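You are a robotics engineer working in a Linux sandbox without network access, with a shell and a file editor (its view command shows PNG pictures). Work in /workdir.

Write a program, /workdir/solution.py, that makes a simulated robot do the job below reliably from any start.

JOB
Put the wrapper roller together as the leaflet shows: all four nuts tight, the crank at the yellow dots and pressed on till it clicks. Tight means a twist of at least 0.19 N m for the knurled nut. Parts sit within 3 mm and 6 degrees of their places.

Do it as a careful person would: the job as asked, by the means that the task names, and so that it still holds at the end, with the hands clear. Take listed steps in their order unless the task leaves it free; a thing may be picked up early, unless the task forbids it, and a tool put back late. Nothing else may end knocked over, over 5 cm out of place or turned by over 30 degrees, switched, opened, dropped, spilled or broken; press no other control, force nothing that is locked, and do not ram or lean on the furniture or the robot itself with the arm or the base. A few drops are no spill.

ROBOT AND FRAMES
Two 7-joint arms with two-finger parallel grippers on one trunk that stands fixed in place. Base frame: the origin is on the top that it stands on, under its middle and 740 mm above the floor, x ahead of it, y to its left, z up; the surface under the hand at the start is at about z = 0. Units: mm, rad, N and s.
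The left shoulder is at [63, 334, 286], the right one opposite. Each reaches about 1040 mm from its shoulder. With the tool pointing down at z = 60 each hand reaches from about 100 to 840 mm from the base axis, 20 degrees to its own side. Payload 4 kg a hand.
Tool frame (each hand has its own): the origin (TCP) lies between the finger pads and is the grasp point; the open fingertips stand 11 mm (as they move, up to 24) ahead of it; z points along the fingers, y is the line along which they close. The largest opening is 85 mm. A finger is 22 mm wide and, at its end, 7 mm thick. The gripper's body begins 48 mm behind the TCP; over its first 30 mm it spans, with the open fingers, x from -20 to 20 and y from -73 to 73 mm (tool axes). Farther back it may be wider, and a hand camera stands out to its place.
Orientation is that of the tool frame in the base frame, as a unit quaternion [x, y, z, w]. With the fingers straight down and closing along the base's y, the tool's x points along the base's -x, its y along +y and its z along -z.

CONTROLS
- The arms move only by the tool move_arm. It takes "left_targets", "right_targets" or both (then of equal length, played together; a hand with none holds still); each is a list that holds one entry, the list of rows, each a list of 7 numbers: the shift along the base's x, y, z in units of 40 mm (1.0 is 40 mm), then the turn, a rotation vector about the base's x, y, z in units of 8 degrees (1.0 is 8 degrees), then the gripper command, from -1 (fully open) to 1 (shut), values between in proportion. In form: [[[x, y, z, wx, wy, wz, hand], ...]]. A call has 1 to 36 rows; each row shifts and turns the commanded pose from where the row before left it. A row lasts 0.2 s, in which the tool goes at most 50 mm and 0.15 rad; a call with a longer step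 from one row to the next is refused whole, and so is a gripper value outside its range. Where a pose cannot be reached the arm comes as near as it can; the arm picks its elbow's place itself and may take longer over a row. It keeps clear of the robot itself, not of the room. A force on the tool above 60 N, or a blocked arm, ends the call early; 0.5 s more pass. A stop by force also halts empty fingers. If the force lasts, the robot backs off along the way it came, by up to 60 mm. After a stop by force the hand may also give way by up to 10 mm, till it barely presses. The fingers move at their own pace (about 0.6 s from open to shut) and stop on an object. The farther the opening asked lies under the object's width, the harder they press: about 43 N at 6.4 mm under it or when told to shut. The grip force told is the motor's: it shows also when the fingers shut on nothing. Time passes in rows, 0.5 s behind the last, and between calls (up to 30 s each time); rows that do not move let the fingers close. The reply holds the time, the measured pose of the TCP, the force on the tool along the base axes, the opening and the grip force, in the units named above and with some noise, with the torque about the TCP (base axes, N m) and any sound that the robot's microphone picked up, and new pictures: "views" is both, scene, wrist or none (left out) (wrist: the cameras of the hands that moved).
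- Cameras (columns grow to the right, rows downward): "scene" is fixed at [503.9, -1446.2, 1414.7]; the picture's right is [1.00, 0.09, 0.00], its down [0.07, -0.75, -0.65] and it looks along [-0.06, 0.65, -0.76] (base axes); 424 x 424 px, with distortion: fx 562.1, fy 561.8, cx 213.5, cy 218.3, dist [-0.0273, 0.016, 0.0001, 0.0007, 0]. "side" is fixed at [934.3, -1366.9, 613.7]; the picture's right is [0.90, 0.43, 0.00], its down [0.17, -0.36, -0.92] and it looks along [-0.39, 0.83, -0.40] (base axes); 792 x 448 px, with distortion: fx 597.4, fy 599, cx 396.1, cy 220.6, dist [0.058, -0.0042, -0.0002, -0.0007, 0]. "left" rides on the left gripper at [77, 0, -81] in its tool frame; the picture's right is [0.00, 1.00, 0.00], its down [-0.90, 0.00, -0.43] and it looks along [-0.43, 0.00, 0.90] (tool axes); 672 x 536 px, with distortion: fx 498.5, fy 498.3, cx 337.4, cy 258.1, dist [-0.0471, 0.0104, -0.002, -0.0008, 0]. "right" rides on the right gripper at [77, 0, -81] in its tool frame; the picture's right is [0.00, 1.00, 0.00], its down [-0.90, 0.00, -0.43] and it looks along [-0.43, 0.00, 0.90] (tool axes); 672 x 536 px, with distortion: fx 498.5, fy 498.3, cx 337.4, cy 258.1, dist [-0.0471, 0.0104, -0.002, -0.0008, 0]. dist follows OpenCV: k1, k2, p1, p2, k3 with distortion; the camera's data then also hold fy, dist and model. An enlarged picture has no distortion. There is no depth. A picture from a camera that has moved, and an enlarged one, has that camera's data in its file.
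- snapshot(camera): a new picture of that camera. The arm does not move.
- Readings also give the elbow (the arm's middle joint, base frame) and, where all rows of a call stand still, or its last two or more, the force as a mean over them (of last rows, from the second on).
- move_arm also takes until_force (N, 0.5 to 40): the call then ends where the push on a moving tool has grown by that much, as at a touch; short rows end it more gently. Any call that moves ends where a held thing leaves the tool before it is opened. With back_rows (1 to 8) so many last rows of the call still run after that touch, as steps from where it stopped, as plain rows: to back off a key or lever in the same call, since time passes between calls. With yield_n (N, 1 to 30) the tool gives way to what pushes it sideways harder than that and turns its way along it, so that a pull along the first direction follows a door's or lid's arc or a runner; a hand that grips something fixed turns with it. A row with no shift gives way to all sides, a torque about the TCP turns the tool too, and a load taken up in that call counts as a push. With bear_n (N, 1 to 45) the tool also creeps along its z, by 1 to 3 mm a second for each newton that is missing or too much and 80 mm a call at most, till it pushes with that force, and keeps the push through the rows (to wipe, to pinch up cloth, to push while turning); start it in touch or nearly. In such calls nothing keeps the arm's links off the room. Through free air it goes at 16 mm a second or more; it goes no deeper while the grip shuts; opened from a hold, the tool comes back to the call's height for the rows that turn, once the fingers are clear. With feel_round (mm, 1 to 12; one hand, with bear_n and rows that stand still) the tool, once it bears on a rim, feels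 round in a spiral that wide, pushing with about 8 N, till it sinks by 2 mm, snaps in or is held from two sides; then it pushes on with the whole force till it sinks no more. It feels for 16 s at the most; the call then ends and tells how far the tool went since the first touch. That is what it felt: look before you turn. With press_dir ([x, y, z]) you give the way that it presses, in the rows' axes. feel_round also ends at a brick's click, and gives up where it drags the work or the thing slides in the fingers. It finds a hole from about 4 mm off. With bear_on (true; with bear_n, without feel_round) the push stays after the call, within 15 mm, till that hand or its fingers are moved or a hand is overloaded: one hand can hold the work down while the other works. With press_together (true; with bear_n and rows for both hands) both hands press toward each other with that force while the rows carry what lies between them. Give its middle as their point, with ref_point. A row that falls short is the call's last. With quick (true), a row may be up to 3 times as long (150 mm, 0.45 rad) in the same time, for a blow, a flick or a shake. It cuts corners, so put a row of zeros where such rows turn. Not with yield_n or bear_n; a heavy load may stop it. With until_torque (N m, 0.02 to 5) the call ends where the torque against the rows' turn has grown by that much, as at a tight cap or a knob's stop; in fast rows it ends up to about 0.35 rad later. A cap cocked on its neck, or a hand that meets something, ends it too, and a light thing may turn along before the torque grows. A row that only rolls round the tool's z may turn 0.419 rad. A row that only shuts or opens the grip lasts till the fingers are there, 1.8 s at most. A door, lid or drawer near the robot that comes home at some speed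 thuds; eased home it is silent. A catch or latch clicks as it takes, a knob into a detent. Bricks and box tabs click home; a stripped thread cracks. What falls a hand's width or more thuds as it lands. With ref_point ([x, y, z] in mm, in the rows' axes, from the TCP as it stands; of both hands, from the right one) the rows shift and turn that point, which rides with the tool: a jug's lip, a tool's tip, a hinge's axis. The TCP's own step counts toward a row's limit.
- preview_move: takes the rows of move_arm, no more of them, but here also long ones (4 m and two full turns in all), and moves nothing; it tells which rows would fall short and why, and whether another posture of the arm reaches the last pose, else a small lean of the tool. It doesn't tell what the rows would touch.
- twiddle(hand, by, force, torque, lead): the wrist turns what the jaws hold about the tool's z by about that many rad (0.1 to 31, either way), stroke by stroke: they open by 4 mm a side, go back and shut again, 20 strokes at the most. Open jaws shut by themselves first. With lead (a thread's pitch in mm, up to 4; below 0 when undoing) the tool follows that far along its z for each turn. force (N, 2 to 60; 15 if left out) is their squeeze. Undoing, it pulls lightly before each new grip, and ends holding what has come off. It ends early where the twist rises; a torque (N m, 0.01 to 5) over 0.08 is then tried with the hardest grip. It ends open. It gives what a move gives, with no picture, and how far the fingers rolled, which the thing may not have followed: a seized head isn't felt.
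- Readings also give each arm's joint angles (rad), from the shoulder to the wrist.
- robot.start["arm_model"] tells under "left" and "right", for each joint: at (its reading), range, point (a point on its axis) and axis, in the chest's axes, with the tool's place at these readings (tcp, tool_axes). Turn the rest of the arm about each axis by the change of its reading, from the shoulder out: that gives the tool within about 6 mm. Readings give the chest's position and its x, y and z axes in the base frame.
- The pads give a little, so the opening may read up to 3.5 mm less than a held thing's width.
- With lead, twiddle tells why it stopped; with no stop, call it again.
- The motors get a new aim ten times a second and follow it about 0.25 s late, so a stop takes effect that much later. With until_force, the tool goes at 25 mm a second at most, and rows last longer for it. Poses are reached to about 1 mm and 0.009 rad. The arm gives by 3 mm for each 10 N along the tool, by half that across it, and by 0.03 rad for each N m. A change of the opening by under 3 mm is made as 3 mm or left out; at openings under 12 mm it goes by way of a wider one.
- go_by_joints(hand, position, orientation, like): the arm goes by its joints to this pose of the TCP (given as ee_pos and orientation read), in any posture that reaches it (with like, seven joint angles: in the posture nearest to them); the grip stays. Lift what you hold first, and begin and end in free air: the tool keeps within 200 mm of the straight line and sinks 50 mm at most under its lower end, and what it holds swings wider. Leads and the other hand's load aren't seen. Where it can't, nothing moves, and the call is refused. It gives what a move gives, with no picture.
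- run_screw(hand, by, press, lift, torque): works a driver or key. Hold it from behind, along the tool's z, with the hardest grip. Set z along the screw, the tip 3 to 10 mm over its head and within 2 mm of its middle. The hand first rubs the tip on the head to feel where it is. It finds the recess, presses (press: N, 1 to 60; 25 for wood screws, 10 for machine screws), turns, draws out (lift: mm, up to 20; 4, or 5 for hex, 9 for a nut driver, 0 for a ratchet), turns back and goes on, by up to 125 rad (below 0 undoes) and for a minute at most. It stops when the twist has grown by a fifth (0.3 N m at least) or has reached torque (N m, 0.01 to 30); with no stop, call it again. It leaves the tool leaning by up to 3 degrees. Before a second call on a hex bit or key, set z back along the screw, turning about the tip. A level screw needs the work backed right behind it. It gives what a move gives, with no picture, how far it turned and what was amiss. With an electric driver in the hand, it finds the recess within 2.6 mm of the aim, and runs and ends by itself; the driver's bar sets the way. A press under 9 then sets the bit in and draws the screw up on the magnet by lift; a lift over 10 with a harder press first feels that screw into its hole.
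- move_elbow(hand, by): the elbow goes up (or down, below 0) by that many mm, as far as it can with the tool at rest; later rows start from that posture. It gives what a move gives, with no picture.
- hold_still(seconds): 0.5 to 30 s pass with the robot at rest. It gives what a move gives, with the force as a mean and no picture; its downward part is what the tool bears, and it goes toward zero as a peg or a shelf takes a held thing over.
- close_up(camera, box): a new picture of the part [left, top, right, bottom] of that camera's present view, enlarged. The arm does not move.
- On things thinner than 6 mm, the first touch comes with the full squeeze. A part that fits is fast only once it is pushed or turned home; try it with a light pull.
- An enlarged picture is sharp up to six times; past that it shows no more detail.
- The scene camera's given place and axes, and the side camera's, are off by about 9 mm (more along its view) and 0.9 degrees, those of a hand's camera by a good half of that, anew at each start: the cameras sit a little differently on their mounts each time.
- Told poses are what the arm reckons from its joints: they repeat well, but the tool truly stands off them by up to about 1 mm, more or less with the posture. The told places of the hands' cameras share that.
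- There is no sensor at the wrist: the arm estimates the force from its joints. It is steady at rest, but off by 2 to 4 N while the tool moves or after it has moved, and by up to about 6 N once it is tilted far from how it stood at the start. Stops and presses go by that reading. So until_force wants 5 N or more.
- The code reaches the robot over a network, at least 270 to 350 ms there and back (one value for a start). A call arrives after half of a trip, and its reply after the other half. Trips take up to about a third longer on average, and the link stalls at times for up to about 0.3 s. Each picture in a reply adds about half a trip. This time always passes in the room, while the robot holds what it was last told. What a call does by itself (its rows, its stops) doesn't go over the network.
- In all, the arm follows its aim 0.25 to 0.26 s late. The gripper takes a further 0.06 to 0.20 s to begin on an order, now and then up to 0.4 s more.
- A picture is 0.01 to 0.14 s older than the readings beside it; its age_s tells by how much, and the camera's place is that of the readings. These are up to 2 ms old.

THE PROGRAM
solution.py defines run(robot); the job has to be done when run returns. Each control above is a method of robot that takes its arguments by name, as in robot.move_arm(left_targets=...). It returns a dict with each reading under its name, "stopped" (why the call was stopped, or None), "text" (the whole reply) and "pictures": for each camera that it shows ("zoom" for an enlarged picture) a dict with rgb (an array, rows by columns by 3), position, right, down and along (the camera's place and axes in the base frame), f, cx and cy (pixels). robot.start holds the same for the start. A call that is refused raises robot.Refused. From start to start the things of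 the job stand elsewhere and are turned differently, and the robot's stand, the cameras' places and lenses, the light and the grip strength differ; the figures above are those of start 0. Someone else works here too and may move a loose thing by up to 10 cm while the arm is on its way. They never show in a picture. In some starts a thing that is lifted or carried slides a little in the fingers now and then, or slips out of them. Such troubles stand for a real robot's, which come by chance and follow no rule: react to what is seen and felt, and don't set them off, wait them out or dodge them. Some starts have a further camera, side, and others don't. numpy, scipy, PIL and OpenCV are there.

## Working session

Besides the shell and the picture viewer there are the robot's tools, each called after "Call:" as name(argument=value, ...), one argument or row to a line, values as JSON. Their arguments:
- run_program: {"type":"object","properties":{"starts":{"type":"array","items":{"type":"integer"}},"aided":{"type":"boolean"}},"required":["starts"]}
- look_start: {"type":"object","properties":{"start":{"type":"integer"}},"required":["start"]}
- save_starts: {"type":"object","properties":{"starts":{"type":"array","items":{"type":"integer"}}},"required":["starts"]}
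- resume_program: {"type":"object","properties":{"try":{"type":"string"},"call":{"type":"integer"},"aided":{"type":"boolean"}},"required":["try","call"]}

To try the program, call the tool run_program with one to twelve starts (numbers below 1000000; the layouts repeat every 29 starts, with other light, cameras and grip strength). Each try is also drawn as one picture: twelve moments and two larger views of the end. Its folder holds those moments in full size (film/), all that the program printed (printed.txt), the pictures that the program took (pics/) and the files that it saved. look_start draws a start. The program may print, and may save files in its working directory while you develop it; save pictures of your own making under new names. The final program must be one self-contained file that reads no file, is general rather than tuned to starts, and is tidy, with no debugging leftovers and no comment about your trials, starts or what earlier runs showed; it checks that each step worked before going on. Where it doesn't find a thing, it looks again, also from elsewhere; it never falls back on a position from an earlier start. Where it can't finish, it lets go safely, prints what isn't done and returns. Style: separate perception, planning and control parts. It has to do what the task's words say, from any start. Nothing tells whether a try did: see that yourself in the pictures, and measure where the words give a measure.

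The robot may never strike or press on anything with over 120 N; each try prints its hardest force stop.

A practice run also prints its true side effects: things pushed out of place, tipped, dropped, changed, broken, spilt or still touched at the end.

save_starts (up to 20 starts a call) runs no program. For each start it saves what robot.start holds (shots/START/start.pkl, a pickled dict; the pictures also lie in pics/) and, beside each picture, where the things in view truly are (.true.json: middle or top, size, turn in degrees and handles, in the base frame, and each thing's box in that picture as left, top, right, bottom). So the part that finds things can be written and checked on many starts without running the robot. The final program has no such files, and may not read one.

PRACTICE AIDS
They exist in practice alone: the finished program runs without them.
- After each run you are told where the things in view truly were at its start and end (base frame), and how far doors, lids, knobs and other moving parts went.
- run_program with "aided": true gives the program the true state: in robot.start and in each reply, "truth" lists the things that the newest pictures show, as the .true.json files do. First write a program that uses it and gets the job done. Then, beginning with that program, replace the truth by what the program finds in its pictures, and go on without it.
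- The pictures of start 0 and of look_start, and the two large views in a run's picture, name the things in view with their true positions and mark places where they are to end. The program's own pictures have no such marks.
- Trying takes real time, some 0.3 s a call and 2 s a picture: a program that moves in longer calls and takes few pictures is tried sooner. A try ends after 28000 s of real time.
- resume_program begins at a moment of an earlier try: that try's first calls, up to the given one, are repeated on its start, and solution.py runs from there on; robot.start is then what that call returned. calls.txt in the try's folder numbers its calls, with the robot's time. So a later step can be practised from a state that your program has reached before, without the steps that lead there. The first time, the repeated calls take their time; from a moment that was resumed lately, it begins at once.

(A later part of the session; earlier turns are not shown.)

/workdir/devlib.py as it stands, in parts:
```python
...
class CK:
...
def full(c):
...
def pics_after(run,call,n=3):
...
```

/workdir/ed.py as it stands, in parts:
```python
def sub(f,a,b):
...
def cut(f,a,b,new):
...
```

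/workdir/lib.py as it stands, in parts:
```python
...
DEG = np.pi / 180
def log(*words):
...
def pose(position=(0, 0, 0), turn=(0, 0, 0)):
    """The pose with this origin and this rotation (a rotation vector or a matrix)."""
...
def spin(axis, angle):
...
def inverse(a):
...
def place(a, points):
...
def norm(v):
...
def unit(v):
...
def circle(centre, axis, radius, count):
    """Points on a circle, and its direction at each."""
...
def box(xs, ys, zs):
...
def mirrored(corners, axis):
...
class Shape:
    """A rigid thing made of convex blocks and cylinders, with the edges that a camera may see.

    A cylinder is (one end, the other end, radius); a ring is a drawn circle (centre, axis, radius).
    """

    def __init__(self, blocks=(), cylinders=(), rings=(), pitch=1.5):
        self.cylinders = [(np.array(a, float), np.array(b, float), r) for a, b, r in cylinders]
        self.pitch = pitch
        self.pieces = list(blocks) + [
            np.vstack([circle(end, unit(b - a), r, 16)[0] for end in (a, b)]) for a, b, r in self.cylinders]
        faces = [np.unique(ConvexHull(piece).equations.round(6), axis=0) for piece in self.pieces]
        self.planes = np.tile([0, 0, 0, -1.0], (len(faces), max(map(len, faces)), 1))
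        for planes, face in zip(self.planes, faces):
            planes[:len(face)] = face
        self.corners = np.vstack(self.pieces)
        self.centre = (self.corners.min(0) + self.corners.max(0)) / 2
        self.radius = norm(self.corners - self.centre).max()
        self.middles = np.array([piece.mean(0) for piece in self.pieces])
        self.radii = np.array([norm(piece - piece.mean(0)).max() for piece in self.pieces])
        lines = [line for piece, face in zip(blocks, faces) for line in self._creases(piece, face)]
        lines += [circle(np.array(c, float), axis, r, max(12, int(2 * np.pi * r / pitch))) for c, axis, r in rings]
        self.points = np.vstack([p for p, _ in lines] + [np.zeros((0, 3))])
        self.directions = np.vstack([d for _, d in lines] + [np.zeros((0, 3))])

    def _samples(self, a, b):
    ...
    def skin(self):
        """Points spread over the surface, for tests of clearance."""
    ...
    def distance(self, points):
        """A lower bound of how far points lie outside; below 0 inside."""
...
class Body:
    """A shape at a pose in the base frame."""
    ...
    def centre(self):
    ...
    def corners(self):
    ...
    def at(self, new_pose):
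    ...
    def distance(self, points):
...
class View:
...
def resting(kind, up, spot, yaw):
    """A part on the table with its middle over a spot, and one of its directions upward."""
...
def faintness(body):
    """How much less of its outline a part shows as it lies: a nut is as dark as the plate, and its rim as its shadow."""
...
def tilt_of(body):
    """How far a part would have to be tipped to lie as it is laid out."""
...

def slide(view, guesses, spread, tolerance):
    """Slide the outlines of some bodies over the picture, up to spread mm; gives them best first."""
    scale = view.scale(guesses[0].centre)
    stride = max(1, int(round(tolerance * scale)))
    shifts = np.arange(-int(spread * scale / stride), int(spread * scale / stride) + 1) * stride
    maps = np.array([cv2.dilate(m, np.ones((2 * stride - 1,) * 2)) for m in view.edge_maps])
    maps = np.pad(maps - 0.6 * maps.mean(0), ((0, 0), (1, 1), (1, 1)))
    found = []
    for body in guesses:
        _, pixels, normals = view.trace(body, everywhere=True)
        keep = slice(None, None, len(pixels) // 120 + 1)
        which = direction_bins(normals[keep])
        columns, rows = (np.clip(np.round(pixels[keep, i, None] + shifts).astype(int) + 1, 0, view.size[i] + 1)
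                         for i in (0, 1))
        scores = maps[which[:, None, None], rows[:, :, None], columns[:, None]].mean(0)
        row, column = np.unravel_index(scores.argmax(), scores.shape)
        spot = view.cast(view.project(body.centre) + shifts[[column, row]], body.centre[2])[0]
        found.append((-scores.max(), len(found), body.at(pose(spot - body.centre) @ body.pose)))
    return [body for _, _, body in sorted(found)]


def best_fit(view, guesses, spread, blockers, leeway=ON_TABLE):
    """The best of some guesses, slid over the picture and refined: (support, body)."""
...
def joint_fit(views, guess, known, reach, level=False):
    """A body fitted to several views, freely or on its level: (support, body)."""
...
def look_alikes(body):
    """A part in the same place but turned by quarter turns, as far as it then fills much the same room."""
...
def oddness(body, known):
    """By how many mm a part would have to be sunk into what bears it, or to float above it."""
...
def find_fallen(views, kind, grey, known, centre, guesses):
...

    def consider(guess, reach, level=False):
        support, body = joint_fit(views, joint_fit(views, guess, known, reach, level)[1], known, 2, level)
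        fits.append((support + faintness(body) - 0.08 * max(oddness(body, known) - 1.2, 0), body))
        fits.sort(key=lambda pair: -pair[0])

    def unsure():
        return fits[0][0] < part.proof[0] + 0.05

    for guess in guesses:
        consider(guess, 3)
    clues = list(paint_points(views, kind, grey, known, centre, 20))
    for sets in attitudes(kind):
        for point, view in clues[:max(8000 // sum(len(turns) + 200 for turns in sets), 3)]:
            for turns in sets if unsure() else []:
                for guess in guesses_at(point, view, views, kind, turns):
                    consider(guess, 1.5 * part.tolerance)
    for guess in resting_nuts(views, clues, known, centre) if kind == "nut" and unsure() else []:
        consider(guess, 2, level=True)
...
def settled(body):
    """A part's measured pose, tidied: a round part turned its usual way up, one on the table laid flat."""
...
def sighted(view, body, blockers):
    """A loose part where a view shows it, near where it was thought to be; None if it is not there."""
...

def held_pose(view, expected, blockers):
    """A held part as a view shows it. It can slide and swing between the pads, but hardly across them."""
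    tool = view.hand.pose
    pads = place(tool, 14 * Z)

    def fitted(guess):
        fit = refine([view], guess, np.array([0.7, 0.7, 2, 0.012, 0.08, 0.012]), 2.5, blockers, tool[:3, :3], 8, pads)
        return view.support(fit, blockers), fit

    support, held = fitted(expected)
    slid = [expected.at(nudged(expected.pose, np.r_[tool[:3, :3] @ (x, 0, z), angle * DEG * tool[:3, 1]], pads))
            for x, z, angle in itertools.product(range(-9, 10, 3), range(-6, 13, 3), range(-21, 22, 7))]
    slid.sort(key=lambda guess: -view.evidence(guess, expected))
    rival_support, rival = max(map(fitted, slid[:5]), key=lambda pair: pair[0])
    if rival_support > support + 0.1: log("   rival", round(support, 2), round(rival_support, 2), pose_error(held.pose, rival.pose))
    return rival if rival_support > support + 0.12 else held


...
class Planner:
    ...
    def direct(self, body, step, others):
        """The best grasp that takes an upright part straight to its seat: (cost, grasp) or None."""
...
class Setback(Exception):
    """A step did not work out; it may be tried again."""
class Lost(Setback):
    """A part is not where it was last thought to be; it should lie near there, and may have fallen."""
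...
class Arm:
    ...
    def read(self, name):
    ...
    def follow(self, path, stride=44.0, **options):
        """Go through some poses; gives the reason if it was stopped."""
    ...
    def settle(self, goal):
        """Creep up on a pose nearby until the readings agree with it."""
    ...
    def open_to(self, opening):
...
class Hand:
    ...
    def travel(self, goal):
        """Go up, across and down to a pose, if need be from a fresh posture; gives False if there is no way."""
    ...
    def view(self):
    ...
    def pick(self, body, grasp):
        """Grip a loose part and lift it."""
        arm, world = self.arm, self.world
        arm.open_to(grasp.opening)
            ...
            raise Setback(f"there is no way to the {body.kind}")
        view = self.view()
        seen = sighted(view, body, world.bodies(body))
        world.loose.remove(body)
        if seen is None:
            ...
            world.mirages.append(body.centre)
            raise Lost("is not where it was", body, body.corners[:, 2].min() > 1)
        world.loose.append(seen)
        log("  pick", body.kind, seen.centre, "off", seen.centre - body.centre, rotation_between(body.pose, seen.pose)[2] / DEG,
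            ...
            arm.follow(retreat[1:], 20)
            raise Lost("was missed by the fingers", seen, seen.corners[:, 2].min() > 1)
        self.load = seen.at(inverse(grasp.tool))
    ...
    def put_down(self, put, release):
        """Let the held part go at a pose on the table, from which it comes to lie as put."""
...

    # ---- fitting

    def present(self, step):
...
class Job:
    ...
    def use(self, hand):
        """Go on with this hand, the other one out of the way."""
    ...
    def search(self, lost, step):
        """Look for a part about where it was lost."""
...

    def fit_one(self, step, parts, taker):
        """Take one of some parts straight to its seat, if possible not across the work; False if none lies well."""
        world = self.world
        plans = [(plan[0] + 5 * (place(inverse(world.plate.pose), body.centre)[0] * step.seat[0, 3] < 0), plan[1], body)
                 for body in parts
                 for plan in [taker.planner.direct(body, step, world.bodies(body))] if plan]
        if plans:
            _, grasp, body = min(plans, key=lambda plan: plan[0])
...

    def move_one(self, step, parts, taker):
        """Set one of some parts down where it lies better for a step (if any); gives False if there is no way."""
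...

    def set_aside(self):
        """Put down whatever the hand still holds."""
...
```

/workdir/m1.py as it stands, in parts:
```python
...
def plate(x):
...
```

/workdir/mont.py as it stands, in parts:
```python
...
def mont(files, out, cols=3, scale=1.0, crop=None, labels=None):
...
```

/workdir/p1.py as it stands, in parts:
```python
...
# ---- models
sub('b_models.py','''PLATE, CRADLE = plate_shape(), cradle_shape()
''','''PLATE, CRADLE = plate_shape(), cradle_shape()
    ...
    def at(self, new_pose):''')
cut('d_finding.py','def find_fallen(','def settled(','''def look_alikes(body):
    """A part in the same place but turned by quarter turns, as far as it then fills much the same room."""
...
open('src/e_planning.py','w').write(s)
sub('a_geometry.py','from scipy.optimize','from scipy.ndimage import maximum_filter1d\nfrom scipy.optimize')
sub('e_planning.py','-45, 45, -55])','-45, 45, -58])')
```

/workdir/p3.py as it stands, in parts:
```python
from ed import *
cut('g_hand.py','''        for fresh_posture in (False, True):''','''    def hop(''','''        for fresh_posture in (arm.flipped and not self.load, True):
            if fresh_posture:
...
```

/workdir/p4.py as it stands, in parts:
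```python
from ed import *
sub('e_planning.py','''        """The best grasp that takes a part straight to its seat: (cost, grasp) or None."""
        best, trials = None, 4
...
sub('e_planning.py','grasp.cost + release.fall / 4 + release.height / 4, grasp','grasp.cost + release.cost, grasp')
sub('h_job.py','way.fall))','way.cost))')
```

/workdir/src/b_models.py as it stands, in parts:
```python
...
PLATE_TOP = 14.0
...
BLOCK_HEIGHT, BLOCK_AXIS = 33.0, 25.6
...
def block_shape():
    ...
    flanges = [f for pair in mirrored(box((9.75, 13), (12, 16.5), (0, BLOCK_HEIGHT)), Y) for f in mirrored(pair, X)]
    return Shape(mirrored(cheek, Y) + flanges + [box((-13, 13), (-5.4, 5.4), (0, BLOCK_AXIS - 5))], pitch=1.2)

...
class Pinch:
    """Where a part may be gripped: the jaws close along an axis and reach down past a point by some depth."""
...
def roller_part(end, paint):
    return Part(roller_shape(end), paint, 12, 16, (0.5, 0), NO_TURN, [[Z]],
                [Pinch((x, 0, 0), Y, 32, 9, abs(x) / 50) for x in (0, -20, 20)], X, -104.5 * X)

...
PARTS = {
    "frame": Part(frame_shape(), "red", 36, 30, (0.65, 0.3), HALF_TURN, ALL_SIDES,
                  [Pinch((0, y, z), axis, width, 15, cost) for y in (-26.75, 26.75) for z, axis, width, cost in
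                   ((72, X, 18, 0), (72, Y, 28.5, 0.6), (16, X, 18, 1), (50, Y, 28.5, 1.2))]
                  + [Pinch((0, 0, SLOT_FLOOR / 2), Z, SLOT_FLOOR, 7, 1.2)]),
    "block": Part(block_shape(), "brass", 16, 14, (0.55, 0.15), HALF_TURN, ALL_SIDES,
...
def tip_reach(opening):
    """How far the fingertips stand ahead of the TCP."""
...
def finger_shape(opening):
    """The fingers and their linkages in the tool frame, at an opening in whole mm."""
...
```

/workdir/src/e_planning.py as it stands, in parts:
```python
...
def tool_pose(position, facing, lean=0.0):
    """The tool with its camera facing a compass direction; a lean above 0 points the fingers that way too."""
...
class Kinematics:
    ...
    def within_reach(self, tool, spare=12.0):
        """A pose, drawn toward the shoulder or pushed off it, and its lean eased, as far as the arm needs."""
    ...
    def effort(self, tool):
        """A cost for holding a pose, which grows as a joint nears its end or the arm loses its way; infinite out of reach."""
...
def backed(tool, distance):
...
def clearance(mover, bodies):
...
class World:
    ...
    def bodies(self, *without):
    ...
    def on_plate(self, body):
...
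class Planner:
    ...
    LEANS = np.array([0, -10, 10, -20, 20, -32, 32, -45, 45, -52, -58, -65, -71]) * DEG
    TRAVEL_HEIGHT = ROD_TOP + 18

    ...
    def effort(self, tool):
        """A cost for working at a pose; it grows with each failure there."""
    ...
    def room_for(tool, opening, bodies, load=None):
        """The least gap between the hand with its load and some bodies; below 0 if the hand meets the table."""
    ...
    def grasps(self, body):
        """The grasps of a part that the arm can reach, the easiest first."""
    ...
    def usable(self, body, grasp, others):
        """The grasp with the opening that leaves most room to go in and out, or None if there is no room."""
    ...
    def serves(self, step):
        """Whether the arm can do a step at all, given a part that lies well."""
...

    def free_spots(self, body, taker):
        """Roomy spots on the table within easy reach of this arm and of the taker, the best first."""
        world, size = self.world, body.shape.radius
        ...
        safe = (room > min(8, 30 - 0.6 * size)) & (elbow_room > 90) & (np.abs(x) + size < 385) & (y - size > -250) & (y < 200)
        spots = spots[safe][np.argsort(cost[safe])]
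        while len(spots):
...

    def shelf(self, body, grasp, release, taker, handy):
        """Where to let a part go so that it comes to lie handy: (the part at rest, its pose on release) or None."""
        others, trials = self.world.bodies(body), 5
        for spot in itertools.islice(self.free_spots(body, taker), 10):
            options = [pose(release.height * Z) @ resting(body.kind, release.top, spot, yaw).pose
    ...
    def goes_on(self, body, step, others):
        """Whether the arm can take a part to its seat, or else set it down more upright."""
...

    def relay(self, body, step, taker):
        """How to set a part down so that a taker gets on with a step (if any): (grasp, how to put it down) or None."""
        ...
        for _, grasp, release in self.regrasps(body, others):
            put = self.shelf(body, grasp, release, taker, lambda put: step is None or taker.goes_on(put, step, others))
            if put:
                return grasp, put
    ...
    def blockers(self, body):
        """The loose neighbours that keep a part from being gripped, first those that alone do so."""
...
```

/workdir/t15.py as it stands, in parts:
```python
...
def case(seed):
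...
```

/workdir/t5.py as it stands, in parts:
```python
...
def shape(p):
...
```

```bash
cd /workdir && export OMP_NUM_THREADS=1 OPENBLAS_NUM_THREADS=1 && cat > e_tmp.py <<'E'
from ed import *
# seam
sub('a_geometry.py','''    A cylinder is (one end, the other end, radius); a ring is a drawn circle (centre, axis, radius).
''','''    A cylinder is (one end, the other end, radius); a ring is a drawn circle (centre, axis, radius),
    a seam a drawn line (one end, the other end).
''')
sub('a_geometry.py','rings=(), pitch=1.5):','rings=(), seams=(), pitch=1.5):')
sub('a_geometry.py','''        self.points = np.vstack([p for p, _ in lines] + [np''','''        lines += [self._samples(*np.array(seam, float)) for seam in seams]
        self.points = np.vstack([p for p, _ in lines] + [np''')
sub('b_models.py','''    return Shape(mirrored(cheek, Y) + flanges + [box((-13, 13), (-5.4, 5.4), (0, BLOCK_AXIS - 5))], pitch=1.2)''',
'''    floor = BLOCK_AXIS - 5
    return Shape(mirrored(cheek, Y) + flanges + [box((-13, 13), (-5.4, 5.4), (0, floor))],
                 seams=[((-9.75, y, floor), (9.75, y, floor)) for y in (-12, 12)], pitch=1.2)''')
sub('b_models.py','''[Pinch((x, 0, 0), Y, 32, 9, abs(x) / 50) for x in (0, -20, 20)], X, -104.5 * X)''',
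'''[Pinch((x, 0, 0), Y, 32, 9, abs(x) / 50) for x in (0, -20, 20)] + [Pinch((0, 0, 0), Y, 32, 0, 4)], X, -104.5 * X)''')
# prior
sub('d_finding.py','''    def consider(guess, reach, level=False):''','''    def consider(guess, reach, level=False, credit=0.0):''')
sub('d_finding.py','''fits.append((support + faintness(body) - 0.08''','''fits.append((support + credit + faintness(body) - 0.08''')
sub('d_finding.py','''    for guess in guesses:
        consider(guess, 3)''','''    for guess in guesses:
        consider(guess, 3, credit=0.03)''')
sub('d_finding.py','''def held_pose(''','''def likelier(view, body, blockers):
    """A part turned over in its place, if a view clearly speaks for that; else the part itself."""
    fits = [best_fit(view, [other], 3, blockers) for other in map(settled, look_alikes(body))
            if abs((other.corners - body.corners)[:, 2].mean()) < 9 and oddness(other, blockers) < 1.5]
    support, rival = max(fits, key=lambda pair: pair[0], default=(0, None))
    log("   likelier", round(view.support(body, blockers), 2), round(support, 2))
    return rival if support > view.support(body, blockers) + 0.15 else body


def held_pose(''')
sub('g_hand.py','''            raise Lost("is not where it was", body, body.corners[:, 2].min() > 1)
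        world.loose.append(seen)''','''            raise Lost("is not where it was", body, not as_laid_out(body))
        seen = seen if as_laid_out(seen) else likelier(view, seen, world.bodies())
        world.loose.append(seen)''')
sub('g_hand.py','''seen, seen.corners[:, 2].min() > 1)''','''seen, not as_laid_out(seen))''')
sub('d_finding.py','''def slide(view''','''def as_laid_out(body):
    return body.corners[:, 2].min() < 1 and tilt_of(body) < 2 * DEG


def slide(view''')
# blockers go well away
sub('e_planning.py','''    def free_spots(self, body, taker):
        """Roomy spots on the table within easy reach of this arm and of the taker, the best first."""''','''    def free_spots(self, body, taker, shunned):
        """Roomy spots on the table within easy reach of this arm and of the taker and far from some parts, the best first."""''')
sub('e_planning.py','''        spots = spots[safe][np.argsort(cost[safe])]''','''        for other in shunned:
            safe &= norm((spots - other.centre)[:, :2]) > size + other.shape.radius + 80
        spots = spots[safe][np.argsort(cost[safe])]''')
sub('e_planning.py','''    def shelf(self, body, grasp, release, taker, handy):''','''    def shelf(self, body, grasp, release, taker, handy, shunned=()):''')
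sub('e_planning.py','self.free_spots(body, taker), 10)','self.free_spots(body, taker, shunned), 10)')
sub('e_planning.py','''    def relay(self, body, step, taker):''','''    def relay(self, body, step, taker, shunned=()):''')
sub('e_planning.py','''            put = self.shelf(body, grasp, release, taker, lambda put: step is None or taker.goes_on(put, step, others))
''','''            put = self.shelf(body, grasp, release, taker, lambda put: not step or taker.goes_on(put, step, others), shunned)
''')
open('/workdir/src/e_planning.py','a').write('''
    def prods(self, body, way, others):
        """Poses in which the shut fingers stand behind a part to push it one way, the most upright first."""
        skin, (floor, top) = place(body.pose, body.shape.skin), np.percentile(body.corners[:, 2], (0, 100))
        backs = np.arange(body.shape.radius + 40, 0, -1.5)
        for (lean, roll), facing, lift in itertools.product(self.PRODS, np.arange(0, 360, 30) * DEG, (2.5, PLATE_TOP + 3)):
            tool = tool_pose(np.zeros(3), facing + np.arctan2(way[1], way[0]), lean) @ spin(Z, roll)
            fingers = Body(finger_shape(0), tool)
            tip = place(tool, tip_reach(0) * Z)
            tool[:3, 3] = np.r_[body.centre[:2] - tip[:2], floor + lift - fingers.corners[:, 2].min()]
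            if floor + lift < top - 6 and np.isfinite(self.effort(tool)):
                points = skin[:: len(skin) // 150 + 1] + backs[:, None, None] * way
                gaps = Body(fingers.shape, tool).distance(points.reshape(-1, 3)).reshape(len(backs), -1).min(1)
                tool = pose(-(backs[np.argmax(gaps < 1)] + 3) * way) @ tool
                if gaps.min() < 1 and self.effort(tool) < 1.9 \\
                        and all(self.room_for(backed(tool, distance), 0, others + [body]) > 1.5 for distance in (0, 30, 65)):
                    yield tool

    def shove(self, body):
        """How to push a part that can't be gripped to a roomier place: (the tool's first pose, its shift) or None."""
        others = self.world.bodies(body)
        needed = min(2, clearance(body, others) - 1)

        def roominess(shift):
            points = [(*(body.centre + shift)[:2], body.corners[:, 2].max() + height) for height in (10, 50, 100)]
            return np.min([other.distance(np.array(points)) for other in others] + [[70] * 3], 0).sum()

        best, most = None, roominess(0) + 6
        for way in circle(np.zeros(3), Z, 1, 16)[0]:
            lengths = list(itertools.takewhile(lambda length: clearance(body.at(pose(length * way) @ body.pose), others) > needed,
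                                               range(10, 71, 10)))
            gains = [roominess(length * way) - 0.1 * length for length in lengths]
            for tool in itertools.islice(self.prods(body, way, others), 20) if max(gains, default=0) > most else []:
                for length, gain in zip(lengths, gains):
                    end = pose((length + 3) * way) @ tool
                    if self.effort(end) > 1.9 or min(self.room_for(backed(end, back), 0, others) for back in (0, 30, 65)) < 1.5:
                        break
                    if gain > most:
                        best, most = (tool, (length + 3) * way), gain
                if most >= max(gains):
                    break
        return best
''')
sub('e_planning.py','''    TRAVEL_HEIGHT =''','''    PRODS = np.array([(0, 0), (-25, 0), (-25, 90), (-25, -90), (-45, 0), (-50, 90), (-50, -90), (-58, 0), (-68, 0)]) * DEG
    TRAVEL_HEIGHT =''')
sub('g_hand.py','''    # ---- fitting
''','''    def shove(self, body, tool, shift):
        """Push a part along with the shut fingers."""
        arm = self.arm
        arm.open_to(0)
        self.planner.failed.append(tool)
        if not self.travel(arm.kinematics.within_reach(backed(tool, 65), 6)):
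            raise Setback(f"there is no way to the {body.kind}")
        self.world.loose.remove(body)
        if not arm.follow([tool], 5, until_force=8):
            arm.settle(tool)
            arm.follow([pose(shift) @ arm.aim], 3, until_force=10)
            arm.follow([pose(-3 * unit(shift)) @ arm.aim], 3)
        arm.follow([arm.kinematics.within_reach(backed(arm.aim, 65), 4)], 8, until_force=15)
        raise Lost("was pushed aside", body.at(pose(shift) @ body.pose))

    # ---- fitting
''')
cut('h_job.py','''    def move_one(''','''    def set_aside(''','''    def move_one(self, step, parts, taker, shunned=()):
        """Set one of some parts down where it lies better for a step (if any); gives False if there is no way."""
        for body, hand in itertools.product(parts, (self.right, self.left)):
            plan = hand.planner.relay(body, step, taker.planner, shunned)
            if plan:
                log("  RELAY", body.kind, hand.side, plan[1][0].centre)
                self.use(hand)
                hand.pick(body, plan[0])
                hand.put_down(*plan[1])
                return True
        return False

    def free_one(self, parts):
        """Make room about one of some parts, by moving its neighbours or by pushing it; gives False if there is no way."""
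        for body in parts:
            if self.move_one(None, self.right.planner.blockers(body), self.right, [body]):
                return True
        for body, hand in itertools.product(parts, (self.right, self.left)):
            plan = hand.planner.shove(body)
            if plan:
                log("  NUDGE", body.kind, hand.side, body.centre, plan[1], plan[0][:3, 2])
                self.use(hand)
                hand.shove(body, *plan)
        return False

    def attempt(self, step):
        """Fit a part for a step, or else move something so that one can be fitted; fallen parts come first."""
        world = self.world
        parts = [body for body in world.loose if body.kind == step.kind]
        strays = [body for body in parts if world.on_plate(body)]
        for group in (strays, [body for body in parts if body not in strays]):
            for taker in (hand for hand in (self.right, self.left) if group and hand.planner.serves(step)):
                if self.fit_one(step, group, taker) or self.move_one(step, group, taker):
                    return
            if group is strays and self.move_one(None, group, self.right) or self.free_one(group):
                return
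        world.loose.remove(parts[0])
        world.mirages.append(parts[0].centre)
        raise Lost("can't be gripped where it lies", parts[0])

''')
E
python3 e_tmp.py; grep -n "Shape(" src/b_models.py | grep -v pitch= | head; python3 build.py; cat > t34.py <<'E'
from t15 import *
import lib
def chain(P,b,tag):
    W=P.world; out=[]; t0=time.time()
    for k in range(5):
        o=W.bodies(b)
        if any(P.usable(b,g,o) for g in P.grasps(b)): out.append('GRIP'); break
        if k==0 and P.blockers(b): out.append('(blockers)')
        plan=P.shove(b)
        if not plan: out.append('STUCK'); break
        W.loose.remove(b); b=b.at(pose(plan[1]-3*unit(plan[1]))@b.pose); W.loose.append(b)
        out.append(f'{place(inverse(W.plate.pose),b.centre)[:2].round()} L{np.arccos(-plan[0][2,2])/DEG:.0f}')
    W.loose.remove(b); print(tag,*out,f'{time.time()-t0:.0f}s',flush=True)
if sys.argv[1]=='n':
    c=CK('041_start29/ck_e509.pkl'); P=full(c); W=c.world
    for x,y in ((50,10),(0,0),(-30,0),(-45,14),(58,-28),(-58,0),(30,0),(45,-14)):
        b=Body(PARTS['nut'].shape,W.plate.pose@pose((x,y,PLATE_TOP)),'nut'); W.loose.append(b); chain(P,b,(x,y))
else:
    for seed in map(int,sys.argv[1:]):
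        s,step,P,W,b,xy,up=case(seed); chain(P,b,f'{seed} {step.name} {xy} {up.round(1)}')
E
timeout 560 python3 t34.py n > o0 2>&1 & timeout 560 python3 t34.py 1 5 6 17 46 58 67 128 130 137 171 182 187 13 64 145 188 > o1 2>&1; wait; cat o0 o1
```

```text
25:    return Shape([box((-102.6, 102.6), (-79.6, 79.6), (2, PLATE_TOP))],
34:    return Shape(mirrored(post, Y) + [box((-9, 9), (-12.5, 12.5), (0, SLOT_FLOOR))],
42:    return Shape(mirrored(cheek, Y) + flanges + [box((-13, 13), (-5.4, 5.4), (0, floor))],
47:    return Shape([box((-9, 9), (-41, 41), (0, BAR_HEIGHT))],
53:    return Shape(cylinders=[((0, 0, 4), (0, 0, NUT_HEIGHT - 0.3), 12.5), ((0, 0, 0), (0, 0, 4), 7)],
64:    return Shape(cylinders=[(-69 * X, 69 * X, 16), (-100 * X, (end - 1) * X, 5), (-109 * X, -100 * X, 16.5)],
71:    return Shape([box((17, 22), (-9, 9), (-CRANK_THROW, 0))],
83:    return Shape([box((-100, 100), (-half - 24.5, half + 24.5), (0, 8))] + [w for p in walls for w in mirrored(p, X)],
89:GEAR = Shape(cylinders=[(-109 * X, -100 * X, 16.5)])
221:OPEN_PADS = Shape([pad for ys in ((42.5, 43.9), (44.15, 49.5))
(50, 10) STUCK 50s
(0, 0) [ 8. 18.] L68 GRIP 66s
(-30, 0) [-44.  14.] L68 STUCK 79s
(-45, 14) STUCK 42s
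(58, -28) STUCK 39s
(-58, 0) STUCK 43s
(30, 0) [30. 10.] L50 STUCK 81s
(45, -14) STUCK 47s
1 dotted bar (13, -30) [-0. -0. -1.] STUCK 9s
5 dotted front nut (5, -27) [0. 0. 1.] GRIP 7s
6 plain bar (-42, 5) [1. 0. 0.] [-53.  33.] L68 STUCK 26s
17 dotted back nut (18, 3) [0. 0. 1.] STUCK 49s
46 dotted bar (-35, -13) [1. 0. 0.] [-43. -31.] L45 STUCK 18s
58 dotted bar (11, -33) [-1. -0. -0.] GRIP 2s
67 dotted back nut (4, -23) [0.9 0.5 0. ] GRIP 1s
128 dotted front nut (-21, 15) [-0. -0. -1.] GRIP 6s
130 dotted front nut (-62, 17) [1. 0. 0.] STUCK 27s
137 dotted bar (22, -6) [0. 0. 1.] [ 29. -13.] L50 STUCK 39s
171 dotted back nut (14, -32) [-0. -0. -1.] GRIP 9s
182 dotted back nut (-8, -23) [0. 0. 1.] GRIP 5s
187 plain front nut (2, -21) [-0.5  0.9  0. ] GRIP 0s
13 back ramp (36, -129) [-0.   0.5 -0.9] [  92. -152.] L25 GRIP 23s
64 dotted bar (-139, -15) [-1. -0. -0.] [-166.  -80.] L25 GRIP 5s
145 dotted bar (119, -55) [0. 0. 1.] [ 119. -125.] L45 GRIP 12s
188 plain bar (-46, -66) [-1. -0. -0.] [ -6. -66.] L50 [ -6. -86.] L0 GRIP 18s
```

```bash
cd /workdir && export OMP_NUM_THREADS=1 OPENBLAS_NUM_THREADS=1 && cat > e_tmp.py <<'E'
from ed import *
cut('h_job.py','''    def fit_one(''','''        if plans:''','''    def fit_one(self, step, parts, taker):
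        """Take one of some parts straight to its seat; gives False if none lies well."""
        plans = [(*plan, body) for body in parts for plan in [taker.planner.direct(body, step, self.world.bodies(body))] if plan]
''')
cut('h_job.py','''    def attempt(''','''            for taker in''','''    def attempt(self, step):
        """Fit a part for a step, or else move something so that one can be fitted.

        Parts that have fallen onto the work come first, then those that need not be carried across it.
        """
        world = self.world
        parts = [body for body in world.loose if body.kind == step.kind]
        strays = [body for body in parts if world.on_plate(body)]
        far = [body for body in parts if body not in strays and place(inverse(world.plate.pose), body.centre)[0] * step.seat[0, 3] < 0]
        for group in (strays, [body for body in parts if body not in strays + far], far):
''')
E
python3 e_tmp.py; python3 build.py; cat > t35.py <<'E'
from devlib import *
import lib,time,sys,re
lib.log=print
if sys.argv[1]=='0':
  R='045_start1009'
  for e,p in ((1088,(435.7,-584.5,0)),(1126,(510.6,-411.4,0)),(973,(509.3,-415.7,0))):
    c=CK(f'{R}/ck_e{e}.pkl'); full(c); vs=[c.view(f,42 if i>2 else 85) for i,f in enumerate(pics_after(R,e,4))]; p=np.array(p)
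    fits=sorted((joint_fit(vs[:3],resting('block',Y,p,y*DEG),c.world.bodies(),3) for y in range(0,360,15)),key=lambda q:-q[0])
    b=fits[0][1]; s2,b2=next(f for f in fits if f[1].pose[:3,2]@b.pose[:3,2]<-.9); print(e,fits[0][0],s2,[round(v.support(b),2) for v in vs],[round(v.support(b2),2) for v in vs])
    for x in (b,b2):
        s=sighted(vs[3],settled(x),c.world.bodies()); t0=time.time()
        if s: r=likelier(vs[3],s,c.world.bodies()); print(r is s,r.pose[:3,2]@b.pose[:3,2],time.time()-t0)
else:
    R='045_start1014'; e=int(re.search(r'CHECKPOINT e(\d+)',open(f'runs/{R}/log.txt').read()).group(1))
    c=CK(f'{R}/ck_e{e}.pkl'); full(c); vs=[c.view(f) for f in pics_after(R,e)]
    mont([v.rgb[:,:,::-1].copy() for v in vs],'v/a.png',3,.6); print(place(inverse(c.world.plate.pose),(289,-76,39)),c.d['hands']['right']['aim'][:3,3])
E
timeout 560 python3 t35.py 0 > o0 2>&1 & timeout 560 python3 t35.py 1 > o1 2>&1; wait; cat o0 o1
```

```text
1088 0.7472673453959122 0.7161049338873537 [0.71, 0.73, 0.8, 0.0] [0.72, 0.67, 0.76, 0.0]
1126 0.7193868631764655 0.6822238484872112 [0.75, 0.65, 0.75, 0.6] [0.76, 0.6, 0.69, 0.34]
   likelier 0.62 0.62
True 0.9998108913522106 0.5612392425537109
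973 0.7279056147022573 0.7265074058398827 [0.72, 0.68, 0.78, 0.64] [0.78, 0.66, 0.74, 0.36]
   likelier 0.66 0.66
True 0.9998291874529868 0.5276370048522949
[-116.64  119.83   38.99] [ 209.8 -118.1  192.5]
```

View /workdir/v/a.png

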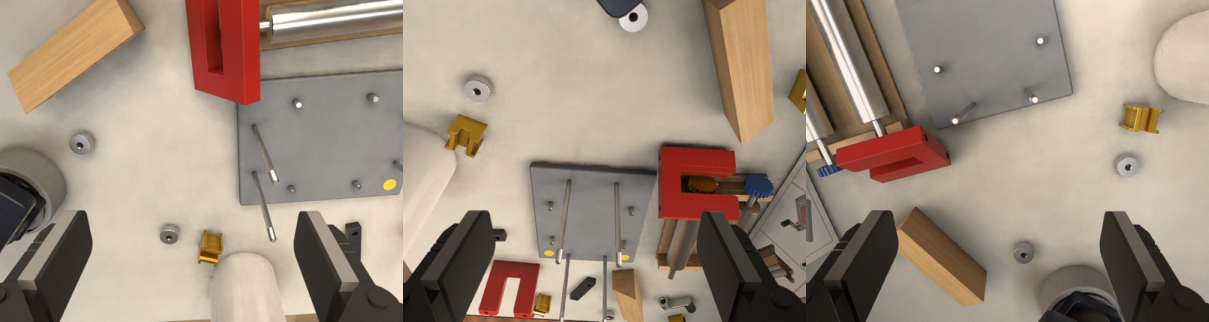

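```bash
cd /workdir && export OMP_NUM_THREADS=1 OPENBLAS_NUM_THREADS=1 && cat > e_tmp.py <<'E'
from ed import *
cut('d_finding.py','def likelier(','def held_pose(','''def likelier(view, body, blockers):
    """A part turned over in its place, if a view clearly speaks for that; else the part itself."""
    fits = [best_fit(view, [other], 3, blockers) for other in map(settled, look_alikes(body)) if oddness(other, blockers) < 1.5]
    support, rival = max(fits, key=lambda pair: pair[0], default=(0, None))
    log("   likelier", round(best_fit(view, [body], 3, blockers)[0], 2), round(support, 2))
    return rival if support > best_fit(view, [body], 3, blockers)[0] + 0.15 else body


''')
sub('g_hand.py','''        seen = seen if as_laid_out(seen) else likelier(view, seen, world.bodies())
''','')
sub('g_hand.py','''        view = self.view()
        seen = sighted(view, body, world.bodies(body))
''','''        view, others = self.view(), world.bodies(body)
        seen = sighted(view, body if as_laid_out(body) else likelier(view, body, others), others)
''')
s=open('t35.py').read().replace('''        s=sighted(vs[3],settled(x),c.world.bodies()); t0=time.time()''','''        s=settled(x); t0=time.time()''')
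open('t35.py','w').write(s)
E
python3 e_tmp.py; python3 build.py; timeout 560 python3 t35.py 0 > o0 2>&1 & cat > t36.py <<'E'
from devlib import *
import lib,time,sys,re,os
out=[]; lib.log=lambda *w: out.append(w)
# pre-grasp views of parts that were not as laid out and were gripped well: does likelier leave them alone?
for d in sorted(glob.glob('runs/045_start*')+glob.glob('runs/041_start*')):
    R=d[5:]; L=open(d+'/log.txt').read().split('\n')
    for i,l in enumerate(L):
        g=re.match(r'  fallen ([a-z ]+) ([\d.]+) \[(.*?)\] \[(.*?)\]',l)
        if g and 'CHECKPOINT e' in L[i-1] and 'RELAY' in L[i+1] and float(g.group(2))>.5 and R!='045_start1009':
            e=int(re.search(r'CHECKPOINT e(\d+)',L[i-1]).group(1)); kind=g.group(1); p=np.array(g.group(3).split(),float); up=np.array(g.group(4).split(),float)
            c=CK(f'{R}/ck_e{e}.pkl'); full(c); P=pics_after(R,e,4); vs=[c.view(f) for f in P[:3]]; o=c.world.bodies()
            bs=[resting(kind,up,p,y*DEG) for y in range(0,360,12)]; bs=[b.at(pose(p-b.centre)@b.pose) for b in bs]
            b=settled(joint_fit(vs,max(bs,key=lambda b:sum(v.support(b) for v in vs)),o,3)[1])
            if as_laid_out(b): continue
            v=c.view(P[3],45); r=likelier(v,b,o); print(R,e,kind,up,out[-1][1:],'SAME' if r is b else 'CHANGED',flush=True)
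E
timeout 560 python3 t36.py > o1 2>&1; wait; cat o0 o1
```

```text
1088 0.7472673453959122 0.7161049338873537 [0.71, 0.73, 0.8, 0.0] [0.72, 0.67, 0.76, 0.0]
   likelier 0.0 0.0
True 0.999935093821931 0.6307797431945801
   likelier 0.0 0.0
True -0.9999185744457572 0.4950258731842041
1126 0.7193868631764655 0.6822238484872112 [0.75, 0.65, 0.75, 0.6] [0.76, 0.6, 0.69, 0.34]
   likelier 0.62 0.62
True 0.9998165701669008 0.7300012111663818
   likelier 0.33 0.62
False 0.9998107157419392 0.6088712215423584
973 0.7279056147022573 0.7265074058398827 [0.72, 0.68, 0.78, 0.64] [0.78, 0.66, 0.74, 0.36]
   likelier 0.66 0.66
True 0.999847617654227 0.6890087127685547
   likelier 0.36 0.66
False 0.9998292220546393 0.5882847309112549
```

```bash
cd /workdir && ls && cat cfg.json && wc -l src/*
```

```text
__pycache__
build.py
cfg.json
cfg_bench.json
det0.pkl
det1.pkl
dev.py
devlib.py
e0.py
e1.py
e_drop.py
e_tip.py
e_tmp.py
ed.py
ev.sh
fallen_cases.pkl
final_preview.py
final_v1.py
fix.pkl
lg.sh
lib.py
lib_old.py
m1.py
m2.py
m3.py
m4.py
meas.py
mont.py
ms.py
o0
o1
p1.py
p2.py
p3.py
p4.py
pics
q1.py
runs
shots
solution.py
src
src_v1
src_v2
src_v3
src_v4
src_v5
start0
t1.py
t10.py
t11.py
t12.py
t13.py
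t14.py
t15.py
t16.py
t17.py
t18.py
t19.py
t2.py
t20.py
t21.py
t22.py
t23.py
t24.py
t25.py
t26.py
t27.py
t28.py
t29.py
t3.py
t30.py
t31.py
t32.py
t33.py
t34.py
t35.py
t36.py
t4.py
t5.py
t6.py
t7.py
t8.py
t9.py
tr.py
truth.pkl
v
x_dev.py
x_survey.py
x_t.py
{"chaos":4,"rate":0.015}
   187 src/a_geometry.py
   257 src/b_models.py
   339 src/c_perception.py
   370 src/d_finding.py
   554 src/e_planning.py
   145 src/f_control.py
   405 src/g_hand.py
   275 src/h_job.py
  2532 total
```

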